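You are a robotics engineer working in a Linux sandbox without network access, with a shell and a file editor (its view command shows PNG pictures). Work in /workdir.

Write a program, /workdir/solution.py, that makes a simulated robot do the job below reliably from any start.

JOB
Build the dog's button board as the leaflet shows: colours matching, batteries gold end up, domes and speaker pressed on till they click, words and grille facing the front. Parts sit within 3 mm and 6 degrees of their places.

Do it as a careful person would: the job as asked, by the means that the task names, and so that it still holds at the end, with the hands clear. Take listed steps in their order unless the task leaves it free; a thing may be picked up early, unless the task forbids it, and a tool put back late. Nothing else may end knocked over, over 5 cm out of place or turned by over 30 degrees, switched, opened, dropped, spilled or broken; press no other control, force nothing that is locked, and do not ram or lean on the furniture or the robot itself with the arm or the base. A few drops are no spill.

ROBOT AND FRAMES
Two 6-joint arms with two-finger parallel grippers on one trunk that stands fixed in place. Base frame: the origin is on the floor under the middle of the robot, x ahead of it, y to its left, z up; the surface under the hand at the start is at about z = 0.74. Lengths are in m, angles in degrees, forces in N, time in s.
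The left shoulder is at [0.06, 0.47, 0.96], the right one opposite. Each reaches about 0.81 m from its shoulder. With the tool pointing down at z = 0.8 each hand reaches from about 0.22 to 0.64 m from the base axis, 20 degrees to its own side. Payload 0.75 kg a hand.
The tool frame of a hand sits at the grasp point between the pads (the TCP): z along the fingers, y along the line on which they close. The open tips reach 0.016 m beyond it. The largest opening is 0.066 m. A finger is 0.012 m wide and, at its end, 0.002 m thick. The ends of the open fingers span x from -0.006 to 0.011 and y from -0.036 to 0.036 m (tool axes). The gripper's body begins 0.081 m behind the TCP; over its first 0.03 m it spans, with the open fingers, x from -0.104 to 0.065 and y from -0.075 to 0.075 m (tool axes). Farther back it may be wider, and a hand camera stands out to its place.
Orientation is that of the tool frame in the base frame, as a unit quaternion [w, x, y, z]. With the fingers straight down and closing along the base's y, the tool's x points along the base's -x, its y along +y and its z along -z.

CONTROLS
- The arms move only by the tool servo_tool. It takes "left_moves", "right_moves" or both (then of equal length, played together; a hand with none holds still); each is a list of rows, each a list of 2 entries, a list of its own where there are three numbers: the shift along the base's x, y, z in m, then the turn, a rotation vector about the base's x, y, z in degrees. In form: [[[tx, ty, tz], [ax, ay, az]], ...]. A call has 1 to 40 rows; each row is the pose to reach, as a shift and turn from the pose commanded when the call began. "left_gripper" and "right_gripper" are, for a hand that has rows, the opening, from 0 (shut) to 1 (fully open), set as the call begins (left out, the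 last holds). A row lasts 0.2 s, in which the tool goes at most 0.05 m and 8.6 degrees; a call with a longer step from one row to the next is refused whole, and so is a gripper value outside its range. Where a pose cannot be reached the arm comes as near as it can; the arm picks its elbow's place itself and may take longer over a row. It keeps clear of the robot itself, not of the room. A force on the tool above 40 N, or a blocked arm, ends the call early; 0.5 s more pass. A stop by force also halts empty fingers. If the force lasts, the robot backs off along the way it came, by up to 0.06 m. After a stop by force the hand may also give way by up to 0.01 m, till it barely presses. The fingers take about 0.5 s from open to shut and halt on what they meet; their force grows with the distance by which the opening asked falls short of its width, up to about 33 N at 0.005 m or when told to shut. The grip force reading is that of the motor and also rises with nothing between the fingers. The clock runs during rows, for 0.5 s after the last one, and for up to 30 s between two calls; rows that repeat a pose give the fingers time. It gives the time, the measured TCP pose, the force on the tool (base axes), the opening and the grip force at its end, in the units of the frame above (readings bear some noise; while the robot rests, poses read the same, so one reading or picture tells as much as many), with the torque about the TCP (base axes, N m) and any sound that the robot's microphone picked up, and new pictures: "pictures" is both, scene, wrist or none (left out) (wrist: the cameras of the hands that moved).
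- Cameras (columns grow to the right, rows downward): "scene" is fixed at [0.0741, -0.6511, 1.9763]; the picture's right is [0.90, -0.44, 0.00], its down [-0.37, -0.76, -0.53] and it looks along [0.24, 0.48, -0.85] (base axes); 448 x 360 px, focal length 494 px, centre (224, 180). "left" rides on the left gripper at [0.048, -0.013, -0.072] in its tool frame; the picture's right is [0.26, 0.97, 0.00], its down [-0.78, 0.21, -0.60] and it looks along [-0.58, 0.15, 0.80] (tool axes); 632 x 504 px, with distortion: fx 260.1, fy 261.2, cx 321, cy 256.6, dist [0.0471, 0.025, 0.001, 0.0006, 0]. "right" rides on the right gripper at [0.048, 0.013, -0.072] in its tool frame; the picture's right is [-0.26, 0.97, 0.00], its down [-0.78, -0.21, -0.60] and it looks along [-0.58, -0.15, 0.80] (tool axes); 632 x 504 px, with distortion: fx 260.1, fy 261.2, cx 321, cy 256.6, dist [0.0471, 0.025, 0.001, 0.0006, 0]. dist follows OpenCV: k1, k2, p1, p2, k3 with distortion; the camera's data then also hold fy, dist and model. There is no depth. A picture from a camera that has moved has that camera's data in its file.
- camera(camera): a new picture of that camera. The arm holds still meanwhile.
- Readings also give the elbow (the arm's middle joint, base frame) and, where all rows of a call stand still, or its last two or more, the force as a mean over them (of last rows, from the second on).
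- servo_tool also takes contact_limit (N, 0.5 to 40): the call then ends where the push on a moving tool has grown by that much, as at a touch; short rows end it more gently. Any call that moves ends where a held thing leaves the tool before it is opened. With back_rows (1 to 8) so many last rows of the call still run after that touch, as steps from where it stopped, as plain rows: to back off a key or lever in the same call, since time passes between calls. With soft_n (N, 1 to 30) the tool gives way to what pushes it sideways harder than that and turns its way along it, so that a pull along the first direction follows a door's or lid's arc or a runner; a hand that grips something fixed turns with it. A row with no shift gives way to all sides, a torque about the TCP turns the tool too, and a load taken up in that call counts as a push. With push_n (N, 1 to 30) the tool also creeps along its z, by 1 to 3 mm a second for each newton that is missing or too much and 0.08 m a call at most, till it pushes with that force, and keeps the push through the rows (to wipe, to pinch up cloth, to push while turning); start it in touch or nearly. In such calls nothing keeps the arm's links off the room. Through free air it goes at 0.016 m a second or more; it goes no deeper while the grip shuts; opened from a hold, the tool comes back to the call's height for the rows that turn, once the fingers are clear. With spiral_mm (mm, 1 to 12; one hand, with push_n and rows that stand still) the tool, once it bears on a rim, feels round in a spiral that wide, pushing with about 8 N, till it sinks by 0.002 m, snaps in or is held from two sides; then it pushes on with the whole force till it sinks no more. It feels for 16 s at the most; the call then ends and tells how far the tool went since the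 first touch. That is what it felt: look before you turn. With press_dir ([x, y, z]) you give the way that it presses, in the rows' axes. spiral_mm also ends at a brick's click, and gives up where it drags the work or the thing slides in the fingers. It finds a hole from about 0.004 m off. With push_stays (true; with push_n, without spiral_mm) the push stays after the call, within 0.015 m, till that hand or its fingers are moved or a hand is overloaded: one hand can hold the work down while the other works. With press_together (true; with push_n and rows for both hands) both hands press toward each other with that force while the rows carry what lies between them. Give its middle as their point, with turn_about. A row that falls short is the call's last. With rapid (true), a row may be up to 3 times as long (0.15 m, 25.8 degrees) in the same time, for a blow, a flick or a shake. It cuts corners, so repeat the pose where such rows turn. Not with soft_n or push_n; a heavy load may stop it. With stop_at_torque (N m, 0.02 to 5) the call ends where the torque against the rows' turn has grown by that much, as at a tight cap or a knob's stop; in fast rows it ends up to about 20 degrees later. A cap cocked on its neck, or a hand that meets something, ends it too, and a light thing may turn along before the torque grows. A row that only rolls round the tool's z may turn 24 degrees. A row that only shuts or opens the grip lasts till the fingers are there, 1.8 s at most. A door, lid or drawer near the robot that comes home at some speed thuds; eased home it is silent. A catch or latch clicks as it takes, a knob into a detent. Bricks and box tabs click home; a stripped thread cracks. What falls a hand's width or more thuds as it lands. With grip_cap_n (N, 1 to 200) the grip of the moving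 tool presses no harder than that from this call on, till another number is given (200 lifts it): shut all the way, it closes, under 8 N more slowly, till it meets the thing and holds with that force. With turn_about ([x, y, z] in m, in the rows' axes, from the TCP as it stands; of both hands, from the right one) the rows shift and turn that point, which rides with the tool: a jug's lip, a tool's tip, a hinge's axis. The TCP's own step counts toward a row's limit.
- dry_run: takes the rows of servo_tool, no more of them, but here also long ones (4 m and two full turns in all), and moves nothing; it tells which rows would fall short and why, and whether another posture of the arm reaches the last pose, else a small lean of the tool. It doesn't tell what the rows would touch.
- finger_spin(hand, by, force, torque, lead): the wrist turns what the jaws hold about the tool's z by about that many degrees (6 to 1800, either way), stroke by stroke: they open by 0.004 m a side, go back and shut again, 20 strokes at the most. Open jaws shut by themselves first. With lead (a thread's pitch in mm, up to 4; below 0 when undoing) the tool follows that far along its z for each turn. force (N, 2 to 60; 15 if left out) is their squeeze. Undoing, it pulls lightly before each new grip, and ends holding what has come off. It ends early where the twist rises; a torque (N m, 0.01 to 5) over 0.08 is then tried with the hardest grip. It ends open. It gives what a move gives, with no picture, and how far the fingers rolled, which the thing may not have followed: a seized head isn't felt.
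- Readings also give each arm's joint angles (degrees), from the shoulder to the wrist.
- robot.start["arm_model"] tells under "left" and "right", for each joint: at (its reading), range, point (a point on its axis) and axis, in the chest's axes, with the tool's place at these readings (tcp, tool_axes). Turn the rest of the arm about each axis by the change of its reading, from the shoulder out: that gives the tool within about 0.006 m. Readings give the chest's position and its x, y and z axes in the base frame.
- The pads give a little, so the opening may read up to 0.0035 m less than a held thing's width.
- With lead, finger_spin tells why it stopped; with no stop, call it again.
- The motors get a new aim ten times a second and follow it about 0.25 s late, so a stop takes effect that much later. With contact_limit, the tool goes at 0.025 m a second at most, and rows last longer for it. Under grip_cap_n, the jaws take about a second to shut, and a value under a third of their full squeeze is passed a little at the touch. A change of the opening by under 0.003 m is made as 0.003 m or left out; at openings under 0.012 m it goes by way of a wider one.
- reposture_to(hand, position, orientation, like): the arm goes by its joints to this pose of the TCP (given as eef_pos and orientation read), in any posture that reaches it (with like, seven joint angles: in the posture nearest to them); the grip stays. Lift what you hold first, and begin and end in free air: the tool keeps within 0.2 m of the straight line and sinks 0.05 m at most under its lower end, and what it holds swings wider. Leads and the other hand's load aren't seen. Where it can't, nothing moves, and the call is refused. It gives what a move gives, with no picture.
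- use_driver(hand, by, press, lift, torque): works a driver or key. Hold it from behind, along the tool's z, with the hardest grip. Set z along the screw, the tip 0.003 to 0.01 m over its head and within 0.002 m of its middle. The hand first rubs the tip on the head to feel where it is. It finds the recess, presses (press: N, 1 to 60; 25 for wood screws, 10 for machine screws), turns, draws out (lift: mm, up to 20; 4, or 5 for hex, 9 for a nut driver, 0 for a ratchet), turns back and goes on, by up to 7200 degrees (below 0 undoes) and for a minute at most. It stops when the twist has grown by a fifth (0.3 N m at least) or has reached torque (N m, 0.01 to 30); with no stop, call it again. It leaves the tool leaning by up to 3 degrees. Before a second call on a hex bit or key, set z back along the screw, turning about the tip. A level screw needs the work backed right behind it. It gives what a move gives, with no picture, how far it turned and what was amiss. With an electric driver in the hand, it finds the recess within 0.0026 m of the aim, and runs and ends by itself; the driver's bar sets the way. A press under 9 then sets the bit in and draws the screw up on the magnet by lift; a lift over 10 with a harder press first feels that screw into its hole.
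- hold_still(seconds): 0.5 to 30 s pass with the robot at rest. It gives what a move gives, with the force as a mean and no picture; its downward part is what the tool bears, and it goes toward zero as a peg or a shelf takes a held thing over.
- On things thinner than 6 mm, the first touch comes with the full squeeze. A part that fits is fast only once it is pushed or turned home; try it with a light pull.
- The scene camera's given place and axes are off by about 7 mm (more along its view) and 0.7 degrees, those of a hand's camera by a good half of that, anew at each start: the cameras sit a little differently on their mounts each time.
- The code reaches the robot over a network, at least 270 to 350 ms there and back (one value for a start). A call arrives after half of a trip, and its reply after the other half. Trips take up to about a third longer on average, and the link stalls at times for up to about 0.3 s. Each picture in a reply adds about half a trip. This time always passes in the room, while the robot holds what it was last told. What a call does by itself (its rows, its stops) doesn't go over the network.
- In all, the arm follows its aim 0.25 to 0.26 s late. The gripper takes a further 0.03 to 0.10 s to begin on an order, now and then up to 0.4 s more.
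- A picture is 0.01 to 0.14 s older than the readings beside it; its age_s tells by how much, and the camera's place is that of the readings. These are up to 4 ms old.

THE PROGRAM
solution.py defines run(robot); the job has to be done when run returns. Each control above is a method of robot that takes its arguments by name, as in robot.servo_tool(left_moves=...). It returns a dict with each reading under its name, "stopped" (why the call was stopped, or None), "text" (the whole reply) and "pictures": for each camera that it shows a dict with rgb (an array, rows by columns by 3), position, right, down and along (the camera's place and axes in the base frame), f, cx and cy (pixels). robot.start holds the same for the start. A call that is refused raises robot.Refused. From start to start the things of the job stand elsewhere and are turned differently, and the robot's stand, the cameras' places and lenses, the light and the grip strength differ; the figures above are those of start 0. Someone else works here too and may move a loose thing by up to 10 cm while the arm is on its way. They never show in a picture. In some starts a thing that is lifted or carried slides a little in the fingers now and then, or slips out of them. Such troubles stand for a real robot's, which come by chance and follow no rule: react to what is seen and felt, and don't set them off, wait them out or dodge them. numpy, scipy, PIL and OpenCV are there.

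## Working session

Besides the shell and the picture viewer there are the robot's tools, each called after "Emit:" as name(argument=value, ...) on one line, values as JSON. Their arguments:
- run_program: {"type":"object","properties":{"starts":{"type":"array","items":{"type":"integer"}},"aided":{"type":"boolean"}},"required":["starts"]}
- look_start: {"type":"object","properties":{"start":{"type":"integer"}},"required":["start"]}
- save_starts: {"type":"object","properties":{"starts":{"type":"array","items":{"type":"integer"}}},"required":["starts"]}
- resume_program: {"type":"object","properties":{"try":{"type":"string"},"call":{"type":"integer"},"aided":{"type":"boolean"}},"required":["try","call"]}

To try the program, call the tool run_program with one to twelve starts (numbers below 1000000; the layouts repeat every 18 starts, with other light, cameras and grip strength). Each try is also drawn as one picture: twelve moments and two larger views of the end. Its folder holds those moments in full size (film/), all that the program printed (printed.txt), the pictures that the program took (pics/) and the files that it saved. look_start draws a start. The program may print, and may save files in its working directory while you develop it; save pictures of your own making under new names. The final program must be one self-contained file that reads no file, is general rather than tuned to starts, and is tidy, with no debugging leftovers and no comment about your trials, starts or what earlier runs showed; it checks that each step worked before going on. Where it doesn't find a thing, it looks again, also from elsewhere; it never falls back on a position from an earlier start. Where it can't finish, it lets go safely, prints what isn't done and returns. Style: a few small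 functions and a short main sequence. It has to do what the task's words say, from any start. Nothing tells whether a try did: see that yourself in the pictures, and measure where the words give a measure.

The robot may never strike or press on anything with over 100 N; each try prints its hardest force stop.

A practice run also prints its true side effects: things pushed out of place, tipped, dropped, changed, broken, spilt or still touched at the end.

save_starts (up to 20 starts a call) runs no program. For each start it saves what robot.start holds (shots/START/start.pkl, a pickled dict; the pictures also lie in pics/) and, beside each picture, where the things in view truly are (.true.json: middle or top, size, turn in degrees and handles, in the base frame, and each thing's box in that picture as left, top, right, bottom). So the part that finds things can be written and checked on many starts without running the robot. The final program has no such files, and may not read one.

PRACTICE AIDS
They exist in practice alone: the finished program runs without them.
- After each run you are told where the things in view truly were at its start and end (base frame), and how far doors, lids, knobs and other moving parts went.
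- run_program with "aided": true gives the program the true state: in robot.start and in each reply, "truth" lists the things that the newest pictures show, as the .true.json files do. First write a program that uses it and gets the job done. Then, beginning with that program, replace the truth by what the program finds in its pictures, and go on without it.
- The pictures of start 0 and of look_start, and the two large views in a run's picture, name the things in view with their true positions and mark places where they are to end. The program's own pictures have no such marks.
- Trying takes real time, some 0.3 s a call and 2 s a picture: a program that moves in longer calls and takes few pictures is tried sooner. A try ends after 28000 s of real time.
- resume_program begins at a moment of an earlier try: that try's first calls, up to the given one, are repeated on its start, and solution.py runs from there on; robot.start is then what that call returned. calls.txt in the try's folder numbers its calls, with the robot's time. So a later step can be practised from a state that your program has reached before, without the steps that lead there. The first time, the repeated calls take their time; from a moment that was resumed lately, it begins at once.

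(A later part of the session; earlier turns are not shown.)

```bash
cd /workdir; cat src/f_plan.py src/g_moves.py
```

```text
# ---------------------------------------------------------------- room to move

CELL = 2.0
GRID = np.stack(np.meshgrid(np.arange(100, 940, CELL), np.arange(-660, 760, CELL), indexing="ij"), -1)
MARGINS = (0, 2, 5, 9, 14)
PALM = np.vstack([block((-35, 20), (-75, 75), (-73, -97), 15), block((38, 65), (-26, 26), (-70, -95), 14),
                  block((-104, -60), (-22, 22), (-88, -135), 15), block((-38, 38), (-38, 38), (-100, -230), 26)])


def hand(opening):
    return np.vstack([*fingers(opening), PALM])


def raise_to(heights, points):
    """Enter a convex body into a height map."""
    hull = cv2.convexHull(np.round((points[:, 1::-1] - GRID[0, 0, ::-1]) / CELL).astype(np.int32))
    inside = cv2.fillConvexPoly(np.zeros(heights.shape, np.uint8), hull, 1) > 0
    heights[inside] = np.maximum(heights[inside], points[:, 2].max())


def fixtures(leaflet):
    """Heights of the table, the robot's stand and the leaflet that leans behind the board."""
    local = (GRID - leaflet[:2, 3]) @ leaflet[:2, :2]
    heights = TABLE + np.clip(1.6 * (local[..., 0] + 5), 0, 330) * (abs(local[..., 1]) < 212)
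    heights[GRID[..., 0] < 178] = 836
    heights[np.hypot(GRID[..., 0] - 60, abs(GRID[..., 1]) - 470) < 110] = 1000
    return heights


def average(shots, images, points):
    """For each point, the mean of the images at its pixels; NaN where no picture shows it."""
    total = np.zeros((len(points), 2))
    rows = np.resize(points, (len(points) // 1000 + 1, 1000, 3))
    for shot, image in zip(shots, images):
        image = np.dstack([image * shot.clear, shot.clear]).astype(np.float32)
        total += shot.sample(shot.project(rows), image).reshape(-1, 2)[:len(points)]
    return total[:, 0] / np.where(total[:, 1] > 0.5, total[:, 1], np.nan)


def find_leaflet(shots, board):
    """The pose of the leaflet's foot, from its white edge behind the board."""
    xs, ys = np.arange(104, 220), np.arange(-300, 301, 4)
    points = apply(board, np.array(list(product(xs, ys, [0]))))
    light = average(shots, [tint(shot.rgb, "white") for shot in shots], points).reshape(len(xs), -1)
    edge = light[4:] > 1.15 * light[:-4]
    fronts = xs[2 + (edge & (light[4:] > 1.1)).argmax(0)]
    left, right = (np.median(fronts[abs(ys - y) < 70]) for y in (100, -100))
    foot = np.interp(ys, (-300, 300), (2 * right - left, 2 * left - right))
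    along = (edge & (abs(xs[2:-2, None] - foot) < 6)).any(0)
    cover = np.convolve(along, np.ones(103), "same")
    if cover.max() < 60:
        raise Trouble("the leaflet was not found")
    middle = np.median(ys[cover == cover.max()])
    return board @ shift((left + right) / 2, middle) @ turn(Z, np.degrees((right - left) / 200))


def find_clutter(shots, board, leaflet, things):
    """Where the table is bare, and the heights of what stands on it besides the parts."""
    greys, colours = [], []
    for shot in shots:
        light, coloured = shot.rgb.max(-1), np.ptp(shot.rgb, axis=-1) > 0.27 * shot.rgb.max(-1)
        odd, coloured = np.uint8(coloured | (light < 0.6) | (light > 1.35)), np.uint8(coloured)
        for thing, mask in product(things, (odd, coloured)):
            shot.blank(mask, 1.15 * (thing.solid - thing.middle) + thing.middle)
        shot.blank(coloured, apply(board, BOARD))
        greys.append(1 - odd)
        colours.append(coloured)
    cells, heights = np.dstack([GRID, np.full(GRID.shape[:2], TABLE)]), fixtures(leaflet)
    raise_to(heights, apply(board, BOARD))
    grey = average(shots, greys, cells.reshape(-1, 3)).reshape(heights.shape)
    bare = cv2.medianBlur(np.uint8(grey > 0.4), 5) > 0
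    across, along = np.moveaxis(apply(inv(board), cells)[..., :2], -1, 0)
    edge = next(x for x in range(-150, -400, -2) if bare[(abs(across - x) < 2) & (abs(along) < 300)].mean() < 0.2)
    solid = ~bare & (across > edge + 4) & (heights == TABLE)
    clutter = TABLE + solid * np.where(np.isnan(grey), 120, 7)
    for height in range(12, 130, 12):
        solid[solid] = average(shots, colours, cells[solid] + [0, 0, height]) > 0.7
        body = cv2.morphologyEx(np.uint8(solid), cv2.MORPH_OPEN, None)
        clutter = np.maximum(clutter, cv2.dilate(body, None, iterations=height // 30) * (TABLE + height + 12))
    patches = cv2.connectedComponents(np.uint8(bare & (across > edge) & (heights == TABLE)), connectivity=4)[1]
    beside = patches[(np.hypot(across, along) < 250) & (patches > 0)]
    return np.isin(patches, beside), clutter


class Terrain:
    """A height map that tells how much room the hand has."""

    def __init__(self, heights):
        self.heights = heights
        sizes = [1 + 2 * round(margin / CELL) for margin in MARGINS]
        self.levels = [cv2.dilate(np.float32(heights), cv2.getStructuringElement(cv2.MORPH_ELLIPSE, (s, s))).ravel()
                       for s in sizes]

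    def room(self, poses, points, headroom=np.inf):
        """The widest margin that points of the tool keep at each pose; -1 where they touch."""
        world = apply(poses.astype(np.float32), points.astype(np.float32))
        i, j = (np.clip(((world[..., k] - GRID[0, 0, k]) / CELL + 0.5).astype(int), 0, GRID.shape[k] - 1)
                for k in (X, Y))
        cells, room = i * GRID.shape[1] + j, np.full(poses.shape[:-2], -1.0)
        for margin, level in zip(MARGINS, self.levels):
            room[(world[..., 2] > level[cells] + np.minimum(margin, headroom)).all(-1)] = margin
        return room


def route(arm, terrain, end, points):
    """The lowest clear way to a pose: up, across and down."""
    start = arm.tool()
    halfway = arm.path(start, end, 10)
    halfway = halfway[len(halfway) // 2]
    for margin in (14, 5):
        for height, back in sorted(product((0, 15, 30, 50, 75, 105, 140, 190), (0, 70, 150)), key=sum):
            level = min(start[2, 3], end[2, 3]) + height
            stops = [arm.raised(pose, max(level - pose[2, 3], 0), b)
                     for pose, b in ((start, 0), (halfway, back), (end, 0))]
            way = np.concatenate([arm.path(*stops[:2], 12), arm.path(*stops[1:], 12)])
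            q = arm.joints(way)
            if abs(np.diff(q, axis=0)).max() < 30 and terrain.room(way, points).min() >= margin:
                return stops + [end]
    raise Trouble("there is no clear way to a place")


def lookout(arm, terrain, target, distance, azimuth, tilt, ray):
    """A clear pose, near the one asked for, whose camera has the target at `ray` degrees from the fingers."""
    options = np.array(list(product((1, 1.2, 1.45), range(-60, 61, 15), range(-10, 41, 5), (0, 15, 28))))
    scale, more_swing, more_tilt, more_ray = options.T
    sight = turn(Y, -np.minimum(ray + more_ray, 40))[:, :3, 2] * (distance * scale)[:, None]
    poses = (shift(*target) @ downward(azimuth + more_swing, tilt + more_tilt)
             @ shift(*(np.array([-48, 0, 72]) - sight).T))
    cost = 60 * (scale - 1) + abs(more_swing) / 2 + abs(more_tilt) + more_ray / 2
    reachable = ~np.isnan(arm.joints(poses, SPARE)[:, 0])
    poses, cost = poses[reachable], cost[reachable]
    clear = terrain.room(poses, hand(OPEN)) >= 14
    if not clear.any():
        raise Trouble("there is no place to look from")
    return poses[clear][cost[clear].argmin()]


# ---------------------------------------------------------------- choosing grips

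PAD = shift(-2.5, 0, -13)       # the tool, from the middle of the fingertips
GRIP_HEIGHTS = {"base": 12.5, "battery": 17.0, "dome": 10.0}
ENTRY = {"base": 7.0, "battery": 17.0, "dome": 5.0, "speaker": 7.0}     # how far a part goes in
LEANS = np.array([8, 8, 11, 11])        # the speaker goes in leaning, more so where its slot is far off
WAYS = {"base": [UPRIGHT], "dome": [UPRIGHT], "battery": [UPRIGHT, LYING],
        "speaker": [UPRIGHT, ON_END, inv(ON_END)]}


@dataclass
class Move:
    arm: Arm
    grip: np.ndarray        # the tool's pose in the part's frame
    width: float
    target: np.ndarray      # the part's pose where it is let go
    final: bool
    cost: float

    @property
    def tool(self):
        return self.target @ self.grip


def grips(kind):
    """Poses of the tool in a part's frame, and the part's width between the fingers."""
    if kind != "speaker":
        tilts = range(-150, 151, 5) if kind == "battery" else range(-45, 51, 5)
        azimuth, tilt = np.array(list(product(range(0, 360, 10), tilts))).T
        higher = abs(tilt) / 18 * (kind == "base")      # so that a tilted fingertip clears the board
        poses = shift(z=GRIP_HEIGHTS[kind] + higher) @ downward(azimuth, tilt) @ PAD
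        return poses, np.full(len(poses), np.ptp(SOLIDS[kind][:, 0]))
    offset, azimuth, tilt = np.array(list(product((-30, -15, 0, 15, 30), (90, -90), range(-180, 180, 10)))).T
    across_faces = shift(0, offset, 27) @ downward(azimuth, tilt) @ PAD
    across_height = shift(0, offset, 23) @ turn(Y, 90) @ downward(azimuth, tilt) @ PAD
    return np.concatenate([across_faces, across_height]), np.repeat([28.0, 46.0], len(offset))


def jaws(width):
    """How far to open for a part of this width."""
    return min(width + 14, OPEN)


def effort(arm, terrain, tools, width):
    """How awkward each pose of the tool is for an arm; inf where it is out of reach or touches."""
    q, costs = arm.joints(tools, SPARE), np.full(len(tools), np.inf)
    reachable = np.flatnonzero(~np.isnan(q[:, 0]))
    above = arm.joints(arm.raised(tools[reachable], HOVER + 10), SPARE / 2)
    reachable = reachable[abs(above - q[reachable]).max(1) < 30]
    for k in np.array_split(reachable, 1 + len(reachable) // 2000):
        palm = terrain.room(tools[k], PALM)
        k, palm = k[palm >= 5], palm[palm >= 5]
        tips = terrain.room(tools[k], np.vstack(fingers(jaws(width))), headroom=0.5)
        stretch, lean = np.clip(48 - q[k, 2], 0, None) / 10, 3 * (1 + tools[k, 2, 2])
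        costs[k] = np.where(tips >= 2, stretch + lean + abs(q[k, 5]) / 300 + 8 / (palm + 3) + 6 / (tips + 3), np.inf)
    return costs


def efforts(arms, terrain, places, poses, widths):
    """The effort for each place of a part, each arm and each grip."""
    costs = np.full((len(places), len(arms), len(poses)), np.inf)
    upwards = np.einsum("pi,gij->pgj", places[:, 2, :3], poses[:, :3, :3])
    for width in set(widths):
        p, g = np.nonzero((upwards[..., Z] < -0.45) & (abs(upwards[..., Y]) < 0.22) & (widths == width))
        tools = places[p] @ poses[g]
        keys = (tools.reshape(-1, 16) @ np.sqrt(np.arange(2, 18))).round(6)
        _, first, same = np.unique(keys, return_index=True, return_inverse=True)
        for a, arm in enumerate(arms):
            costs[p, a, g] = effort(arm, terrain, tools[first], width)[same]
    pads = (poses @ inv(PAD))[:, :3, 3]
    return costs + abs(pads[:, 1]) / 100 + (pads[:, 2].max() - pads[:, 2]) / 20


def free_spots(bare, heights, size, arms):
    """Places with room for a part: many between the arms, and a few nearer to each."""
    room = CELL * cv2.distanceTransform(np.uint8(bare & (heights <= TABLE)), cv2.DIST_L2, 5)
    reach = np.array([norm(GRID - arm.shoulder[:2], axis=-1) for arm in arms])
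    spots = []
    for distance in [reach.max(0)] * 14 + [abs(reach[0] - 480), abs(reach[1] - 480)] * 3:
        merit = np.where(room > size + 4, 2 * np.minimum(room, size + 14) - distance, -np.inf)
        if merit.max() > -np.inf:
            spots.append(GRID.reshape(-1, 2)[merit.argmax()])
            room[norm(GRID - spots[-1], axis=-1) < 22] = 0
    return spots


def rests(bench, thing, terrain):
    """Poses in which a part could be set down on the table to be gripped anew."""
    size, step = (48, 20) if thing.kind == "speaker" else (RADIUS[thing.kind] + 2, 10)
    ways = WAYS[thing.kind][:1 if thing.upright else None]
    spots = free_spots(bench.bare, terrain.heights, size, bench.arms)
    return np.array([resting(thing.kind, way, *spot, yaw)
                     for way, spot, yaw in product(ways, spots, range(0, 360, step))])


def first_grips(bench, thing, terrain, holding):
    """A part's grips, their widths, and the effort for each arm to take it by them now."""
    poses, widths = grips(thing.kind)
    if holding:
        costs = np.full((len(bench.arms), len(poses) + 1), np.inf)
        costs[bench.arms.index(holding.arm), -1] = 0
        return np.r_[poses, [holding.grip]], np.r_[widths, holding.width], costs
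    costs = efforts(bench.arms, terrain, thing.pose[None], poses, widths)[0]
    for arm, tool in bench.failed:
        costs[bench.arms.index(arm)] += 3 * (norm((thing.pose @ poses - tool) * [50, 50, 50, 1], axis=(1, 2)) < 25)
    return poses, widths, costs


def corner_first(seat):
    """Poses of the speaker with one front corner lowest, and a little inside the slot's corner."""
    side = np.resize([1, -1], len(LEANS))
    return seat @ shift(-12, 43 * side) @ turn(Y, -LEANS) @ turn(X, -3 * side) @ shift(14, -45 * side)


def plan(bench, thing, holding=None):
    """The next move on a part's cheapest way to a seat, by way of the table if need be."""
    terrain, seats, leans = bench.terrain(thing), bench.board.seats(thing), np.zeros(1)
    if thing.kind == "speaker":
        seats, leans = corner_first(seats), LEANS - LEANS[0]
    poses, widths, taking = first_grips(bench, thing, terrain, holding)
    direct = efforts(bench.arms, terrain, shift(z=ENTRY[thing.kind] / 2) @ seats, poses, widths)
    direct += leans[:, None, None] / 3
    places, total = seats, taking + direct + (np.inf if thing.kind == "speaker" and not thing.known else 0)
    if total.min() > 8:
        stops = rests(bench, thing, terrain)
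        staging, onward = efforts(bench.arms, terrain, stops, poses, widths), direct.min(0)
        for _ in range(3):
            via = staging + 3 + (staging + onward).min((1, 2), keepdims=True)
            onward = np.minimum(onward, via.min(0))
        places, total = np.concatenate([seats, stops]), np.concatenate([total, taking + via])
    p, a, g = np.unravel_index(total.argmin(), total.shape)
    return Move(bench.arms[a], poses[g], widths[g], places[p], p < len(seats), total[p, a, g])
```

```bash
cd /workdir; cat src/h_bench.py
```

```text
# ---------------------------------------------------------------- the work bench

# Views for the left arm, mirrored for the right: x and y from the board, distance, azimuth, tilt, ray.
BOARD_VIEWS = [(-21, 0, 300, 40, 0, 30), (-21, 0, 260, 5, -5, 38), (-21, 0, 230, -15, 15, 8),
               (-21, 0, 250, -45, 28, 8), (-21, 0, 280, -45, -20, 40), (-21, 0, 250, -80, 20, 8),
               (-21, 0, 250, -95, 0, 36), (-21, 0, 260, -145, -15, 8)]
TABLE_VIEWS = [(-200, 40, 280, -20, -20, 12), (-190, 130, 260, 15, 5, 10), (-200, 230, 300, -10, -20, 12),
               (-190, 300, 260, 10, 0, 14), (-190, 400, 300, -25, -20, 12), (-70, 370, 280, 20, -20, 12),
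               (-60, 220, 260, 0, -15, 12), (50, 250, 280, 10, 0, 10), (110, 380, 300, -20, -15, 14)]
SEATS = {"base": 0.0, "battery": 4.0, "dome": 16.0}     # a part's foot above its socket's floor
SLOT = np.array([78.15, 0.0, SOCKET_FLOOR - TABLE])
SUNK = {"base": 3.5, "battery": 8.5, "dome": 4.5, "speaker": 5.5}       # lower than this, it is in
COUNTS = {"base": 6, "battery": 6, "dome": 6, "speaker": 1}


class Board:
    """The board, its sockets by colour, and the parts fitted to it, which move with it."""

    def __init__(self, pose, sockets):
        self.pose, self.sockets, self.parts = pose, sockets, []
        self.clicked = set()        # the names of the parts that were heard to click home

    @property
    def slot(self):
        return self.pose @ shift(*SLOT)

    def traces(self, shot, pose):
        for colour, socket in self.sockets.items():
            stack = [part for part in self.parts if part.colour == colour]
            if stack:
                yield from stack[-1].traces(shot, pose @ shift(*socket) @ shift(z=SEATS[stack[-1].kind]))
            else:
                yield *shot.outline(apply(pose, socket + DISC)), colour

    def spot(self, shots):
        """Rough poses that put at least four sockets under patches of their colours."""
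        for shot in shots:
            patches = [(socket, middle) for colour, socket in self.sockets.items()
                       for middle, narrow, wide, _ in shot.blobs(colour, BOARD_TOP + 6) if 32 < narrow and wide < 85]
            for (a, at), (b, bt) in combinations(patches, 2):
                pose = shift(*at[:2], self.pose[Z, 3]) @ turn(Z, bearing(bt - at) - bearing(b - a)) @ shift(*-a[:2])
                if sum(norm((apply(pose, socket)[0] - middle)[:2]) < 12 for socket, middle in patches) >= 4:
                    yield pose

    def follow(self, shots):
        """Keep up with the board as it slides. Returns False if the pictures show that it has gone."""
        before, found = self.pose, False
        for self.pose in chain([before], self.spot(shots)):
            shares = fit(self, shots, (3, 3, 0.5, 0, 0, 1.5), 12)
            if found := max(shares, default=0) > 0.45:
                break
        self.pose = shift(z=before[Z, 3] - self.pose[Z, 3]) @ self.pose if found else before
        for part in self.parts:
            part.pose = self.pose @ inv(before) @ part.pose
        return found or not len(shares)

    def covers(self, thing):
        return (abs(apply(inv(self.pose), thing.middle)[0, :2]) < BOARD[-1, :2]).all()

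    def seats(self, thing):
        """The free poses in which a part would be in its place."""
        if thing.kind == "speaker":
            return self.slot[None]
        taken = [part.pose[:3, 3] for part in self.parts if part.kind == thing.kind and part is not thing]
        seats = [self.pose @ shift(*socket) @ shift(z=SEATS[thing.kind])
                 for colour, socket in self.sockets.items() if thing.colour in (colour, "gold")]
        yaws = [0] if thing.kind == "dome" else range(0, 360, 10)
        return np.array([seat @ turn(Z, yaw) for seat in seats for yaw in yaws
                         if all(norm(seat[:3, 3] - place) > 20 for place in taken)])

    def seat(self, thing):
        """The seat that is nearest to a part."""
        return min(self.seats(thing), key=lambda seat: norm(gap(seat, thing.pose)))

    def fault(self, thing):
        """What keeps a part from being home: it is "out", "high" or "askew"; or None."""
        miss = gap(self.seat(thing), thing.pose)
        tilt = norm((thing.pose - self.pose)[:3, Z]) * 180 / np.pi
        if (norm(miss[:2]) > 3.5 or miss[Z] > SUNK[thing.kind] or tilt > (8 if thing.kind == "battery" else 4)
                or thing.kind == "speaker" and abs(miss[5]) > 5):
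            return "out"
        if thing.kind in ("base", "battery"):
            return "high" if miss[Z] > 3.5 else None
        if str(thing) not in self.clicked:
            return "high"
        return "askew" if thing.kind == "dome" and (abs(miss[5]) > 3 or not thing.known) else None


class Bench:
    """The two arms, and what is known of the table before them."""

    def __init__(self, robot):
        self.arms = [Arm(robot, side) for side in ("left", "right")]
        self.busy = set(self.arms)
        self.things, self.leaflet = [], None
        self.failed = []        # arms and tool poses of the grips that came to nothing
        self.heights = np.full(GRID.shape[:2], TABLE + 210)
        for arm in self.arms:
            arm.relax()

    def terrain(self, *without):
        heights = self.heights.copy()
        if self.leaflet is not None:
            raise_to(heights, apply(self.board.pose, BOARD))
        for thing in self.things:
            if thing not in without:
                raise_to(heights, thing.solid)
        return Terrain(heights)

    def park(self, arm):
        home = shift(330, arm.shoulder[1], 1030) @ downward(0, 0)
        arm.move(*route(arm, self.terrain(), home, hand(OPEN)), step=40)
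        self.busy.discard(arm)

    def go(self, arm, pose, terrain, points, **options):
        """Take one arm to a pose, with the other out of its way."""
        for other in self.busy - {arm}:
            self.park(other)
        self.busy.add(arm)
        arm.move(*route(arm, terrain, pose, points), step=40, **options)

    def look(self, arm, target, distance, azimuth, tilt, ray):
        terrain = self.terrain()
        pose = lookout(arm, terrain, target, distance, azimuth, tilt, ray)
        self.go(arm, pose, terrain, hand(OPEN), opening=OPEN)
        shot = Shot(arm)
        return shot if self.leaflet is None else shot.without(apply(self.leaflet, LEAFLET))

    def looks(self, views):
        """The pictures of those views that an arm can get to."""
        shots = []
        for view in views:
            with suppress(Trouble):
                shots.append(self.look(*view))
        return shots

    def overlook(self, *arms):
        """Pictures of the whole board."""
        middle = apply(self.board.pose, SOCKETS).mean(0)
        return self.looks((arm, middle, 270, arm.heading(middle) / 2, 12, 10) for arm in arms)

    def tour(self, views):
        """Pictures from both hands of the places round the board."""
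        return self.looks((arm, (self.board.pose @ shift(x, side * y))[:3, 3], distance, side * azimuth, tilt, ray)
                          for arm, side in zip(self.arms, (1, -1)) for x, y, distance, azimuth, tilt, ray in views)

    def circle(self, target, distance):
        """Pictures of a place from four sides."""
        arm = min(self.arms, key=lambda arm: norm(arm.shoulder - target))
        return self.looks((arm, target, distance, arm.heading(target) + swing, tilt, ray)
                          for swing, tilt, ray in ((0, 15, 10), (50, 0, 28), (0, -15, 10), (-50, 0, 28)))

    def find_board(self):
        for distance, y, x in product((380, 440), (70, -60, 200), (490, 400, 580)):
            with suppress(Trouble):
                found = spot_board(self.look(self.arms[0], np.array([x, y, TABLE]), distance, -15, 15, 8))
                if found:
                    return Board(*found)
        raise Trouble("the board was not found")

    def survey(self):
        """Look the table over, calibrate the arms on it, and find the parts."""
        board = self.board = self.find_board()
        self.heights = np.maximum(fixtures(board.pose @ shift(120)), TABLE + 100)
        shots = self.tour(BOARD_VIEWS + TABLE_VIEWS)
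        for window in (40, 8):
            calibrate(self.arms, shots, board, [], window)
        leaflet = inv(board.pose) @ find_leaflet(shots, board.pose)
        shots = [shot.without(apply(board.pose @ leaflet, LEAFLET)) for shot in shots]
        self.things = detect(shots, guesses(shots, TABLE), [])
        calibrate(self.arms, shots, board, [thing for thing in self.things if thing.kind in ("base", "dome")], 6)
        self.leaflet = board.pose @ leaflet
        self.update(shots)
        self.bare, clutter = find_clutter(shots, board.pose, self.leaflet, self.things)
        self.heights = np.maximum(clutter, fixtures(self.leaflet))

    def update(self, shots):
        """Bring the list of loose parts into line with new pictures."""
        self.board.follow(shots)
        for thing in [thing for thing in self.things if not thing.fitted]:
            shares = fit(thing, nearest(shots, thing), thing.freedom)
            if len(shares) > 1 and shares.max() < 0.5:
                self.things.remove(thing)
        perched = [thing for floor in (BOARD_TOP - 3, BOARD_TOP + 12) for thing in guesses(shots, floor)]
        self.things = detect(shots, [*guesses(shots, TABLE), *filter(self.board.covers, perched)], self.things)
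        for thing in self.things:
            if thing.kind == "dome" and not thing.fitted:
                thing.known |= read_word(thing, nearest(shots, thing))

    def loose(self, kind):
        return [thing for thing in self.things if thing.kind == kind and not thing.fitted]

    def missing(self, kind):
        return COUNTS[kind] - sum(thing.kind == kind for thing in self.things)

    def due(self, kind):
        """How many parts of a kind are still to be fitted."""
        return len(self.loose(kind)) + self.missing(kind)

    def search(self, kind, place):
        """Look for the missing parts of a kind: round a place first, then all over the table."""
        looks = (lambda: self.circle(place, 240), lambda: self.tour(BOARD_VIEWS[2::2] + TABLE_VIEWS))
        for look in looks:
            if self.missing(kind):
                self.update(look())
```

```bash
cd /workdir; cat src/i_job.py; cat src/dev_log.py src/x7.py
```

```text
# ---------------------------------------------------------------- handling a part

PUSHES = {"base": [9], "battery": [9], "dome": [9, 14, 19, 23, 27], "speaker": [9, 14, 19, 23, 27]}
PRESSES = {"battery": [6, 12], "dome": [8, 14, 20, 25, 30, 34], "speaker": [8, 14, 20, 25, 30, 34]}


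def recognise(thing, shots, spread, least=0.5):
    """Fit a part to close pictures. Returns whether it is there."""
    found = max(fit(thing, shots, spread, 10), default=0) > least
    if found and thing.kind == "dome":
        thing.known |= read_word(thing, shots)
    return found


def check_hold(thing, move):
    """Follow a held part with the hand; the fingers close further once it is gone."""
    thing.pose = move.arm.tool() @ inv(move.grip)
    if move.arm.opening < move.width - 6:
        raise Lost(f"the {thing} slipped out")


def pick(bench, thing, move):
    """Close the fingers on a part, and note the grip that they got."""
    arm = move.arm
    bench.go(arm, arm.over(thing.pose @ move.grip, HOVER), bench.terrain(), hand(OPEN), opening=OPEN)
    before = thing.pose
    if not recognise(thing, [Shot(arm)], thing.freedom * [1, 1, 0, 0, 0, 1]):
        raise Lost(f"the {thing} is not where it was")
    if norm(gap(before, thing.pose)) > 8:
        raise Trouble(f"the {thing} has moved")
    tool = thing.pose @ move.grip
    arm.move(arm.over(tool, 30), opening=jaws(move.width))
    if not arm.descend(tool):
        raise Lost(f"something is in the way at the {thing}")
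    arm.rest(4, opening=0)
    if abs(arm.opening + 1.5 - move.width) > 3:
        raise Lost(f"the fingers missed the {thing}")
    held = inv(arm.tool()) @ thing.pose
    held[Y, 3] = inv(move.grip)[Y, 3]
    move.grip = inv(held)


def inspect(thing, move, shot):
    """Measure the grip on a held part, which may have slid or swung between the fingers."""
    check_hold(thing, move)
    tool, expected = move.arm.tool(), thing.pose
    spread = np.array([2, 2, 0.7, 1, 1, thing.kind == "speaker" or not thing.upright])
    share = fit(thing, [shot], spread).sum()
    best, pose = max(share + 0.15, 0.75), thing.pose if share > 0.45 else expected
    for x, z, swing in sorted(product((0, -8, 8, -16, 16), (0, 8, 16), (0, -18, 18)), key=norm):
        if best < 0.8:
            thing.pose = tool @ shift(x, 0, z) @ inv(PAD) @ turn(Y, swing) @ PAD @ inv(move.grip)
            share = fit(thing, [shot], 4 * (spread > 0), 10).sum()
            best, pose = (share, thing.pose) if share > best else (best, pose)
    thing.pose = pose
    if thing.kind == "dome":
        thing.known |= read_word(thing, [shot])
    move.grip = inv(thing.pose) @ tool


def rim(thing, move):
    """The tool's pose at which a held part begins to enter its place."""
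    return shift(z=ENTRY[thing.kind] * move.final) @ move.tool


def carry(bench, thing, move):
    """Bring a held part over its target and look at both. Returns whether they are as expected."""
    arm, board, aim = move.arm, bench.board, move.tool
    load = np.vstack([hand(move.width), apply(inv(move.grip), SOLIDS[thing.kind][::3])])
    bench.go(arm, arm.over(rim(thing, move), 34), bench.terrain(thing), load)
    shot, before = Shot(arm), board.pose
    inspect(thing, move, shot)
    if move.final:
        board.follow([shot.without(thing.solid)])
        move.target = board.pose @ inv(before) @ move.target
    return norm(gap(aim, move.tool)) < 6


def put(bench, thing, move):
    """Lower a held part onto its target and push it home. Returns False if it stays on the rim."""
    arm, clicks, speaker = move.arm, move.arm.clicks, thing.kind == "speaker"

    def sunk():
        return arm.clicks > clicks or (arm.tool() - move.tool)[Z, 3] < SUNK[thing.kind]

    arm.descend(rim(thing, move), ENTRY[thing.kind] if move.final and not speaker else 2.5)
    check_hold(thing, move)
    if not move.final:
        return sunk()
    if speaker:     # drawn into the slot's corner, it rights itself when it is let go
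        axes = bench.board.pose[:2, :2]
        arm.slide(*axes @ (np.sign(move.target[:2, Z] @ axes) * [4.5, 6]))
    if speaker or not sunk():
        arm.push([6])
    if sunk() and arm.clicks == clicks and not speaker:
        arm.push(PUSHES[thing.kind])
    if arm.clicks > clicks:
        bench.board.clicked.add(str(thing))
    return sunk()


def let_go(arm, opening):
    """Open the fingers and draw them up clear, rocking them if a tip is caught."""
    arm.relax()
    arm.rest(3, opening=opening)
    clear = arm.raised(arm.tool(), np.clip(TABLE + 140 - arm.tool()[Z, 3], 1, HOVER))
    for rock in (0, 12, -12, 0):
        with suppress(Trouble):
            return arm.move(clear @ turn(Y, rock), step=10)


def measure(board, thing, shots):
    """Find from pictures how a part sits in its seat. Returns whether it is there."""
    board.follow([shot.without(1.1 * (thing.solid - thing.middle) + thing.middle) for shot in shots])
    seated = replace(thing, pose=board.seat(thing), fitted=True)
    found = recognise(seated, shots, (1, 1, 3, 3, 3, 2 * (thing.kind == "speaker")), 0.65)
    if found:
        thing.pose, thing.known = seated.pose, seated.known
    return found


def examine(bench, thing, shots):
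    """Measure how a part sits, and look closer if it seems to be out of its seat."""
    if not measure(bench.board, thing, shots) or bench.board.fault(thing) == "out":
        if not measure(bench.board, thing, bench.circle(thing.middle, 170)):
            raise Lost(f"the {thing} is not in its seat")


def verify(bench, thing, arm, final=True):
    """Check with pictures where a part is that was just let go."""
    arm.rest(2, opening=OPEN)
    shots = [Shot(arm)]
    if final:
        examine(bench, thing, shots + bench.overlook(arm))
    elif not recognise(thing, shots, thing.freedom * [1, 1, 0, 0, 0, 1]):
        raise Lost(f"the {thing} is not where it was put")


def deliver(bench, thing, move, planned):
    """Get a held part to its target, or to another if need be. Returns the move that was made."""
    for attempt in range(5):
        if norm(gap(planned, move.tool)) > 8 or np.isnan(move.arm.joints(move.tool, SPARE / 3)).any():
            move = plan(bench, thing, holding=move)
            planned = move.tool
        if move.cost < np.inf and carry(bench, thing, move):
            if put(bench, thing, move):
                return move
            move.arm.move(move.arm.raised(move.arm.tool(), HOVER), step=12)
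    raise Trouble(f"the {thing} would not go in")


def transfer(bench, thing, move):
    """Take a part to the move's target; if it cannot get there, put it back."""
    arm, planned = move.arm, move.tool
    pick(bench, thing, move)
    origin = thing.pose
    try:
        arm.move(arm.raised(arm.tool(), 30), step=12)
        inspect(thing, move, Shot(arm))
        move = deliver(bench, thing, move, planned)
    except Trouble:
        arm.rest(3)
        check_hold(thing, move)
        back = replace(move, target=origin, final=False)
        carry(bench, thing, back)
        put(bench, thing, back)
        thing.pose = origin
        raise
    let_go(arm, jaws(move.width))
    thing.pose = move.target
    verify(bench, thing, arm, move.final)


def press(bench, thing):
    """Press on the top of a part with shut fingertips."""
    azimuth, tilt = np.array(list(product(range(-90, 91, 10), range(0, 51, 5)))).T
    top = thing.middle + thing.middle - thing.pose[:3, 3]
    tools, terrain = shift(*top) @ downward(azimuth, tilt) @ shift(-2.5, 0, -16), bench.terrain(thing)
    costs = np.array([effort(arm, terrain, tools, 0) for arm in bench.arms])
    a, k = np.unravel_index(costs.argmin(), costs.shape)
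    arm, clicks = bench.arms[a], bench.arms[a].clicks
    bench.go(arm, arm.over(tools[k], 34), bench.terrain(), hand(OPEN), opening=0)
    arm.descend(tools[k], 2.5)
    arm.push(PRESSES[thing.kind])
    if arm.clicks > clicks:
        bench.board.clicked.add(str(thing))
    arm.move(arm.raised(arm.tool(), HOVER - 12), step=10)
    verify(bench, thing, arm)


def twist(bench, thing, move):
    """Turn a dome on its seat until its word is square to the front."""
    pick(bench, thing, move)
    angle = gap(thing.pose, bench.board.seat(thing))[5]
    angles = np.linspace(0, angle, 4 + int(abs(angle) / 5))[1:]
    move.arm.creep(thing.pose @ turn(Z, angles) @ inv(thing.pose) @ move.arm.tool())
    let_go(move.arm, jaws(move.width))
    verify(bench, thing, move.arm)


def face_speaker(bench, speaker):
    """Look at the speaker's broad faces until its grille is seen."""
    if abs(speaker.pose[Z, X]) > 0.7:
        speaker.known = read_grille(speaker, bench.circle(speaker.middle, 170))
        return
    arms = sorted(bench.arms, key=lambda arm: norm(arm.shoulder - speaker.middle))
    for arm, side in product(arms, (1, -1)):
        with suppress(Trouble):
            if not speaker.known:
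                shot = bench.look(arm, speaker.middle, 150, bearing(side * speaker.pose[:3, X]), 5, 40)
                fit(speaker, [shot], speaker.freedom / 3)
                speaker.known = read_grille(speaker, [shot])


# ---------------------------------------------------------------- the job

def advance(bench, thing, move):
    """Take a part one step nearer to being home."""
    board = bench.board
    fault = board.fault(thing)
    if fault == "out":
        transfer(bench, thing, move)
    elif fault == "high":
        press(bench, thing)
    elif fault == "askew":
        twist(bench, thing, move)
    if not board.fault(thing):
        thing.fitted, thing.pose = True, board.seat(thing)
        board.parts.append(thing)


def recover(bench, thing, move, trouble):
    """After a step that failed, free the hands, and forget a part that is gone."""
    print(trouble)
    for arm in bench.busy:
        with suppress(Trouble):
            if abs(arm.opening - move.width) < 4:
                arm.feel()
            let_go(arm, max(arm.opening, jaws(move.width)))
    if isinstance(trouble, Lost):
        bench.things.remove(thing)
    else:
        bench.board.follow(bench.overlook(move.arm))


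def options(bench, kind):
    """The next move for each loose part of a kind that can be got on with."""
    for thing in bench.loose(kind):
        if kind == "speaker" and not thing.known:
            face_speaker(bench, thing)
    moves = {thing: plan(bench, thing) for thing in bench.loose(kind)}
    return {thing: move for thing, move in moves.items()
            if move.cost < np.inf or bench.board.fault(thing) in ("high", None)}


def fit_all(bench, kind):
    """Fit the parts of one kind, the most awkward first."""
    thing, place, tries = None, bench.board.pose[:3, 3], 4 * COUNTS[kind] + 10
    while bench.due(kind):
        if tries <= 0:
            raise Trouble(f"not every {kind} could be fitted")
        bench.search(kind, place)
        moves = options(bench, kind)
        tries -= 1 if moves else 9
        if not moves:       # they may have been seen wrongly
            bench.things = [other for other in bench.things if other not in bench.loose(kind)]
            continue
        thing = thing if thing in moves else max(moves, key=lambda other: moves[other].cost)
        move, tool = moves[thing], thing.pose @ moves[thing].grip
        try:
            advance(bench, thing, move)
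        except Trouble as trouble:
            recover(bench, thing, move, trouble)
            bench.failed.append((move.arm, tool))
            place = np.r_[thing.middle[:2], TABLE]


def review(bench, kind):
    """Look at the fitted parts of a kind from both sides, and count those as loose that are not right."""
    board, shots = bench.board, bench.overlook(*bench.arms)
    for thing in [part for part in board.parts if part.kind == kind]:
        try:
            examine(bench, thing, shots)
            thing.fitted = not board.fault(thing)
        except Lost:
            thing.fitted = False
            bench.things.remove(thing)
        if thing.fitted:
            thing.pose = board.seat(thing)
        else:
            board.parts.remove(thing)


def complete(bench, kind):
    """Carry out one step of the leaflet, and check it."""
    fit_all(bench, kind)
    review(bench, kind)
    fit_all(bench, kind)


def draw_near(bench):
    """If the slot lies at the end of both arms' reach, slide the board a little closer by a base."""
    board, start = bench.board, bench.board.slot[:2, 3]
    shoulder = min((arm.shoulder[:2] for arm in bench.arms), key=lambda point: norm(point - start))
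    goal = start + (shoulder - start) * np.clip(norm(shoulder - start) - 665, 0, 28) / norm(shoulder - start)
    for _ in range(3):
        way = goal - board.slot[:2, 3]
        if way @ (goal - start) <= 12 * norm(goal - start):
            break
        base = min((part for part in board.parts if part.kind == "base"),
                   key=lambda part: norm(part.middle[:2] - shoulder))
        move = plan(bench, base)
        with suppress(Trouble):
            pick(bench, replace(base), move)
            move.arm.move(shift(*way, -3) @ move.arm.tool(), step=4)
            move.arm.push(PUSHES["base"])
        let_go(move.arm, OPEN)
        bench.bare &= np.roll(bench.bare, np.int32(way / CELL), (0, 1))     # the tray may be pushed along
        complete(bench, "base")


def run(robot):
    bench = Bench(robot)
    try:
        bench.survey()
        complete(bench, "base")
        complete(bench, "battery")
        draw_near(bench)
        complete(bench, "dome")
        complete(bench, "speaker")
        complete(bench, "dome")
    except Trouble as trouble:
        print(f"Stopped, as {trouble}. Not fitted:", {kind: bench.due(kind) for kind in COUNTS})
    for arm in list(bench.busy):
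        with suppress(Trouble):
            bench.park(arm)


# ================= development wrapper (not part of the final program)
import pickle as _pickle, time as _time, traceback as _tb
_f = open('dbg.txt', 'w')
np.set_printoptions(precision=1, suppress=True, linewidth=220)
def dbg(*a): _f.write(' '.join(str(x) for x in a) + '\n'); _f.flush()
LOG, STATES, _B = [], [], []
class Spy:
    def __init__(s, robot): s.r = robot; s.start = robot.start; s.Refused = robot.Refused; LOG.append(('start', {}, robot.start))
    def __getattr__(s, n):
        def f(**kw):
            o = getattr(s.r, n)(**kw); c = dict(o)
            c['pictures'] = {k: {**p, 'rgb': cv2.imencode('.png', p['rgb'], [cv2.IMWRITE_PNG_COMPRESSION, 1])[1]} for k, p in (o.get('pictures') or {}).items()}
            LOG.append((n, kw, c))
            if o.get('heard'): dbg('      heard', len(LOG) - 1, o['heard'])
            return o
        return f
def _state(b):
    return dict(k=len(LOG) - 1, arms=[{k: copy(v) for k, v in a.__dict__.items() if k not in ('robot', 'reply')} for a in b.arms], busy=[a.side for a in b.busy],
                things=[dict(t.__dict__) for t in b.things], board=b.board.pose, sockets=b.board.sockets, leaflet=b.leaflet, clicked=set(b.board.clicked))
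def _truth(thing):
    for n, kw, o in LOG[::-1]:
        if o.get('pictures'):
            T = [t for t in o.get('truth') or [] if thing.kind in t['name'] and (thing.kind in ('battery', 'speaker') or thing.colour in t['name'])]
            B = [t for t in o.get('truth') or [] if t['name'] == 'button board']
            if not T: return ''
            t = min(T, key=lambda t: norm(np.array(t['centre']) * 1000 - thing.middle)); y = lambda t: [v for k, v in t.items() if 'yaw' in k or 'turn' in k]
            return f"true {np.array(t['centre']) * 1000} {y(t)} board {np.array(B[0]['centre']) * 1000 if B else ''} {y(B[0]) if B else ''}"
def _wrap(owner, name, after=None, before=None):
    old = owner[name] if isinstance(owner, dict) else getattr(owner, name)
    def new(*a, **k):
        s = before(*a, **k) if before else None
        r = old(*a, **k)
        if after: after(s, r, *a, **k)
        return r
    owner.__setitem__(name, new) if isinstance(owner, dict) else setattr(owner, name, new)
_G, _V = globals(), [False]
def _desc(a, T):
    az = bearing(T[:3, 1]) - 90; tilt = np.degrees(np.arctan2(T[:2, 2] @ [np.cos(np.radians(az)), np.sin(np.radians(az))], -T[2, 2]))
    return f'({T[0,3]:.0f},{T[1,3]:.0f}) az{wrap(az):.0f} t{tilt:.0f} J3 {a.joints(T)[2]:.0f}'
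def _adv(b, t, m):
    STATES.append(_state(b)); _V[0] = True
    dbg('##', len(LOG) - 1, t, b.board.fault(t), m.arm.side, _desc(m.arm, t.pose @ m.grip), '->', _desc(m.arm, m.target @ m.grip), 'FINAL' if m.final else 'stage', round(m.cost, 1), 'lean', np.degrees(np.arccos(min(m.target[2, 2], 1))).round(), 'cpu', round(_time.process_time()))
_wrap(_G, 'advance', lambda s, r, b, t, m: dbg('   => fitted', t.fitted, b.board.fault(t)), _adv)
_wrap(_G, 'fit', lambda s, r, t, shots, *a: _V[0] and dbg('    fit', len(LOG) - 1, 'board' if isinstance(t, Board) else t, np.round(r * 100), gap(s, t.pose)), lambda t, *a: t.pose)
_wrap(_G, 'read_word', lambda s, r, t, shots: _V[0] and dbg('    word', r, gap(s, t.pose)[5].round(1)), lambda t, *a: t.pose)
_wrap(_G, 'read_grille', lambda s, r, t, shots: dbg('    grille', len(LOG) - 1, r, t.pose[:3, 0], t.pose[:3, 2]))
_wrap(_G, 'measure', lambda s, r, b, t, shots: dbg('    measure', len(LOG) - 1, t, r, gap(b.seat(t), t.pose), b.fault(t), _truth(t)))
_wrap(_G, 'put', lambda s, r, b, t, m, **k: dbg('    PUT' if r else '    RIM', len(LOG) - 1, t, k, turn(Z, -m.arm.heading(m.tool[:3, 3]))[:3, :3] @ gap(m.tool, m.arm.tool())[:3], gap(m.tool, m.arm.tool())[3:]))
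_wrap(_G, 'carry', lambda s, r, b, t, m: r or dbg('    RECARRY', len(LOG) - 1))
_wrap(_G, 'plan', lambda s, r, b, t, holding=None: holding and dbg('    REPLAN', len(LOG) - 1, r.final, r.cost))
_wrap(_G, 'review', None, lambda b, k: dbg('  review', len(LOG) - 1, k))
_wrap(Board, 'follow', lambda s, r, b, shots: r or dbg('    BOARDLOST', len(LOG) - 1))
_C = []
def _descend(s, r, a, goal, depth=0):
    R = turn(Z, -a.heading(goal[:3, 3]))[:3, :3]
    def e(t): h = (t - goal)[2, 3]; return np.r_[(R @ (t - a.over(goal, h))[:3, 3])[:2], h]
    dbg('    descend', len(LOG) - 1, r, 'J3', a.q[2].round(), *[e(t) for t in _C[s:]], 'rot', gap(goal, a.tool())[3:], 'Fz', a.force[2], 'open', round(a.opening, 1))
_wrap(Arm, 'step', lambda s, r, a, q: _C.append(a.tool()))
_wrap(Arm, 'descend', _descend, lambda *a: len(_C))
def _push(s, r, a, n=None, **k):
    s, first = s; h = a.heading(s[:3, 3]); R = turn(Z, -h)[:3, :3]; o = LOG[-2][2]
    dbg('    push' if n else '    FEEL', len(LOG) - 2, n or k, 'went', R @ gap(s, a.tool())[:3], gap(s, a.tool())[3:], 'Fz', [e[2][a.side + '_force'][2] for e in LOG[first:]], 'F', R @ o[a.side + '_force'], (o['stopped'] or '')[:80])
_wrap(Arm, 'slide', lambda s, r, a, x, y: dbg('    slide', len(LOG) - 1, np.r_[x, y], gap(s, a.tool()), a.force), lambda a, *x: a.tool())
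_wrap(_G, 'draw_near', lambda s, r, b: dbg('## drawn', len(LOG) - 1, s[:3, 3], gap(s, b.board.pose)), lambda b: b.board.pose)
_wrap(Arm, 'push', _push, lambda a, *x, **k: (a.tool(), len(LOG)))
_wrap(Arm, 'feel', _push, lambda a, *x, **k: (a.tool(), len(LOG)))
def _upd(b, shots): _V[0] = False
_wrap(Bench, 'update', lambda s, r, b, shots: dbg('  update', len(LOG) - 1, len(shots), [sum(t.kind == k for t in b.things) for k in SOLIDS], [(str(t), t.middle, t.pose[2, 2].round(2)) for t in b.things if not t.fitted and (t.perched or not t.upright)], 'cpu', round(_time.process_time())), _upd)
_wrap(Bench, '__init__', lambda s, r, b, robot: _B.append(b))
_print = print
def print(*a): _print(*[str(x)[:70] for x in a]); dbg('!!', len(LOG) - 1, *a, [f'{f.name}:{f.lineno}' for x in a if isinstance(x, Exception) for f in _tb.extract_tb(x.__traceback__) if f.name != 'new'])
_run = run
def run(robot):
    try: _run(Spy(robot))
    except Exception: _print('CRASH', _tb.format_exc()[-900:]); dbg('!! CRASH', _tb.format_exc())
    finally:
        b = _B[0]; STATES.append(_state(b))
        _pickle.dump((LOG, dict(states=STATES, heights=b.heights, bare=getattr(b, 'bare', None))), open('log.pkl', 'wb'))
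        _print('fitted', [sum(t.kind == k and t.fitted for t in b.things) for k in SOLIDS], 'calls', len(LOG))
def _run(robot):
    b=Bench(robot);b.survey();board=b.board
    sh=min((a.shoulder for a in b.arms),key=lambda p:norm(p-board.slot[:3,3]))
    col=min(board.sockets,key=lambda c:norm(apply(board.pose,board.sockets[c])[0]-sh))
    keep=[t for t in b.loose('base') if t.colour!=col]
    old=Bench.loose;Bench.loose=lambda s,k:[t for t in old(s,k) if t not in keep]
    complete(b,'base');draw_near(b)
    errs=[(0,0),(1.5,1.5),(-1.5,-1.5),(1.5,-1.5),(-1.5,1.5),(0,2.2),(0,-2.2),(2.2,0),(-2.2,0),(0,0)]
    cf=corner_first;fault=Board.fault;n=[0]
    def f(s,t):
        r=fault(s,t)
        return 'out' if t.kind=='speaker' and r=='high' and n[0]<len(errs) else r
    tr=transfer
    def t2(b,t,m):
        if m.final: m.target=shift(*errs[min(n[0],9)])@m.target;dbg('ERR',errs[min(n[0],9)]);n[0]+=1
        tr(b,t,m);_print(errs[min(n[0],10)-1],m.final,fault(board,t),gap(board.slot,t.pose))
    globals()['transfer']=t2;Board.fault=f
    for _ in range(2):
        with suppress(Trouble): fit_all(b,'speaker')
```

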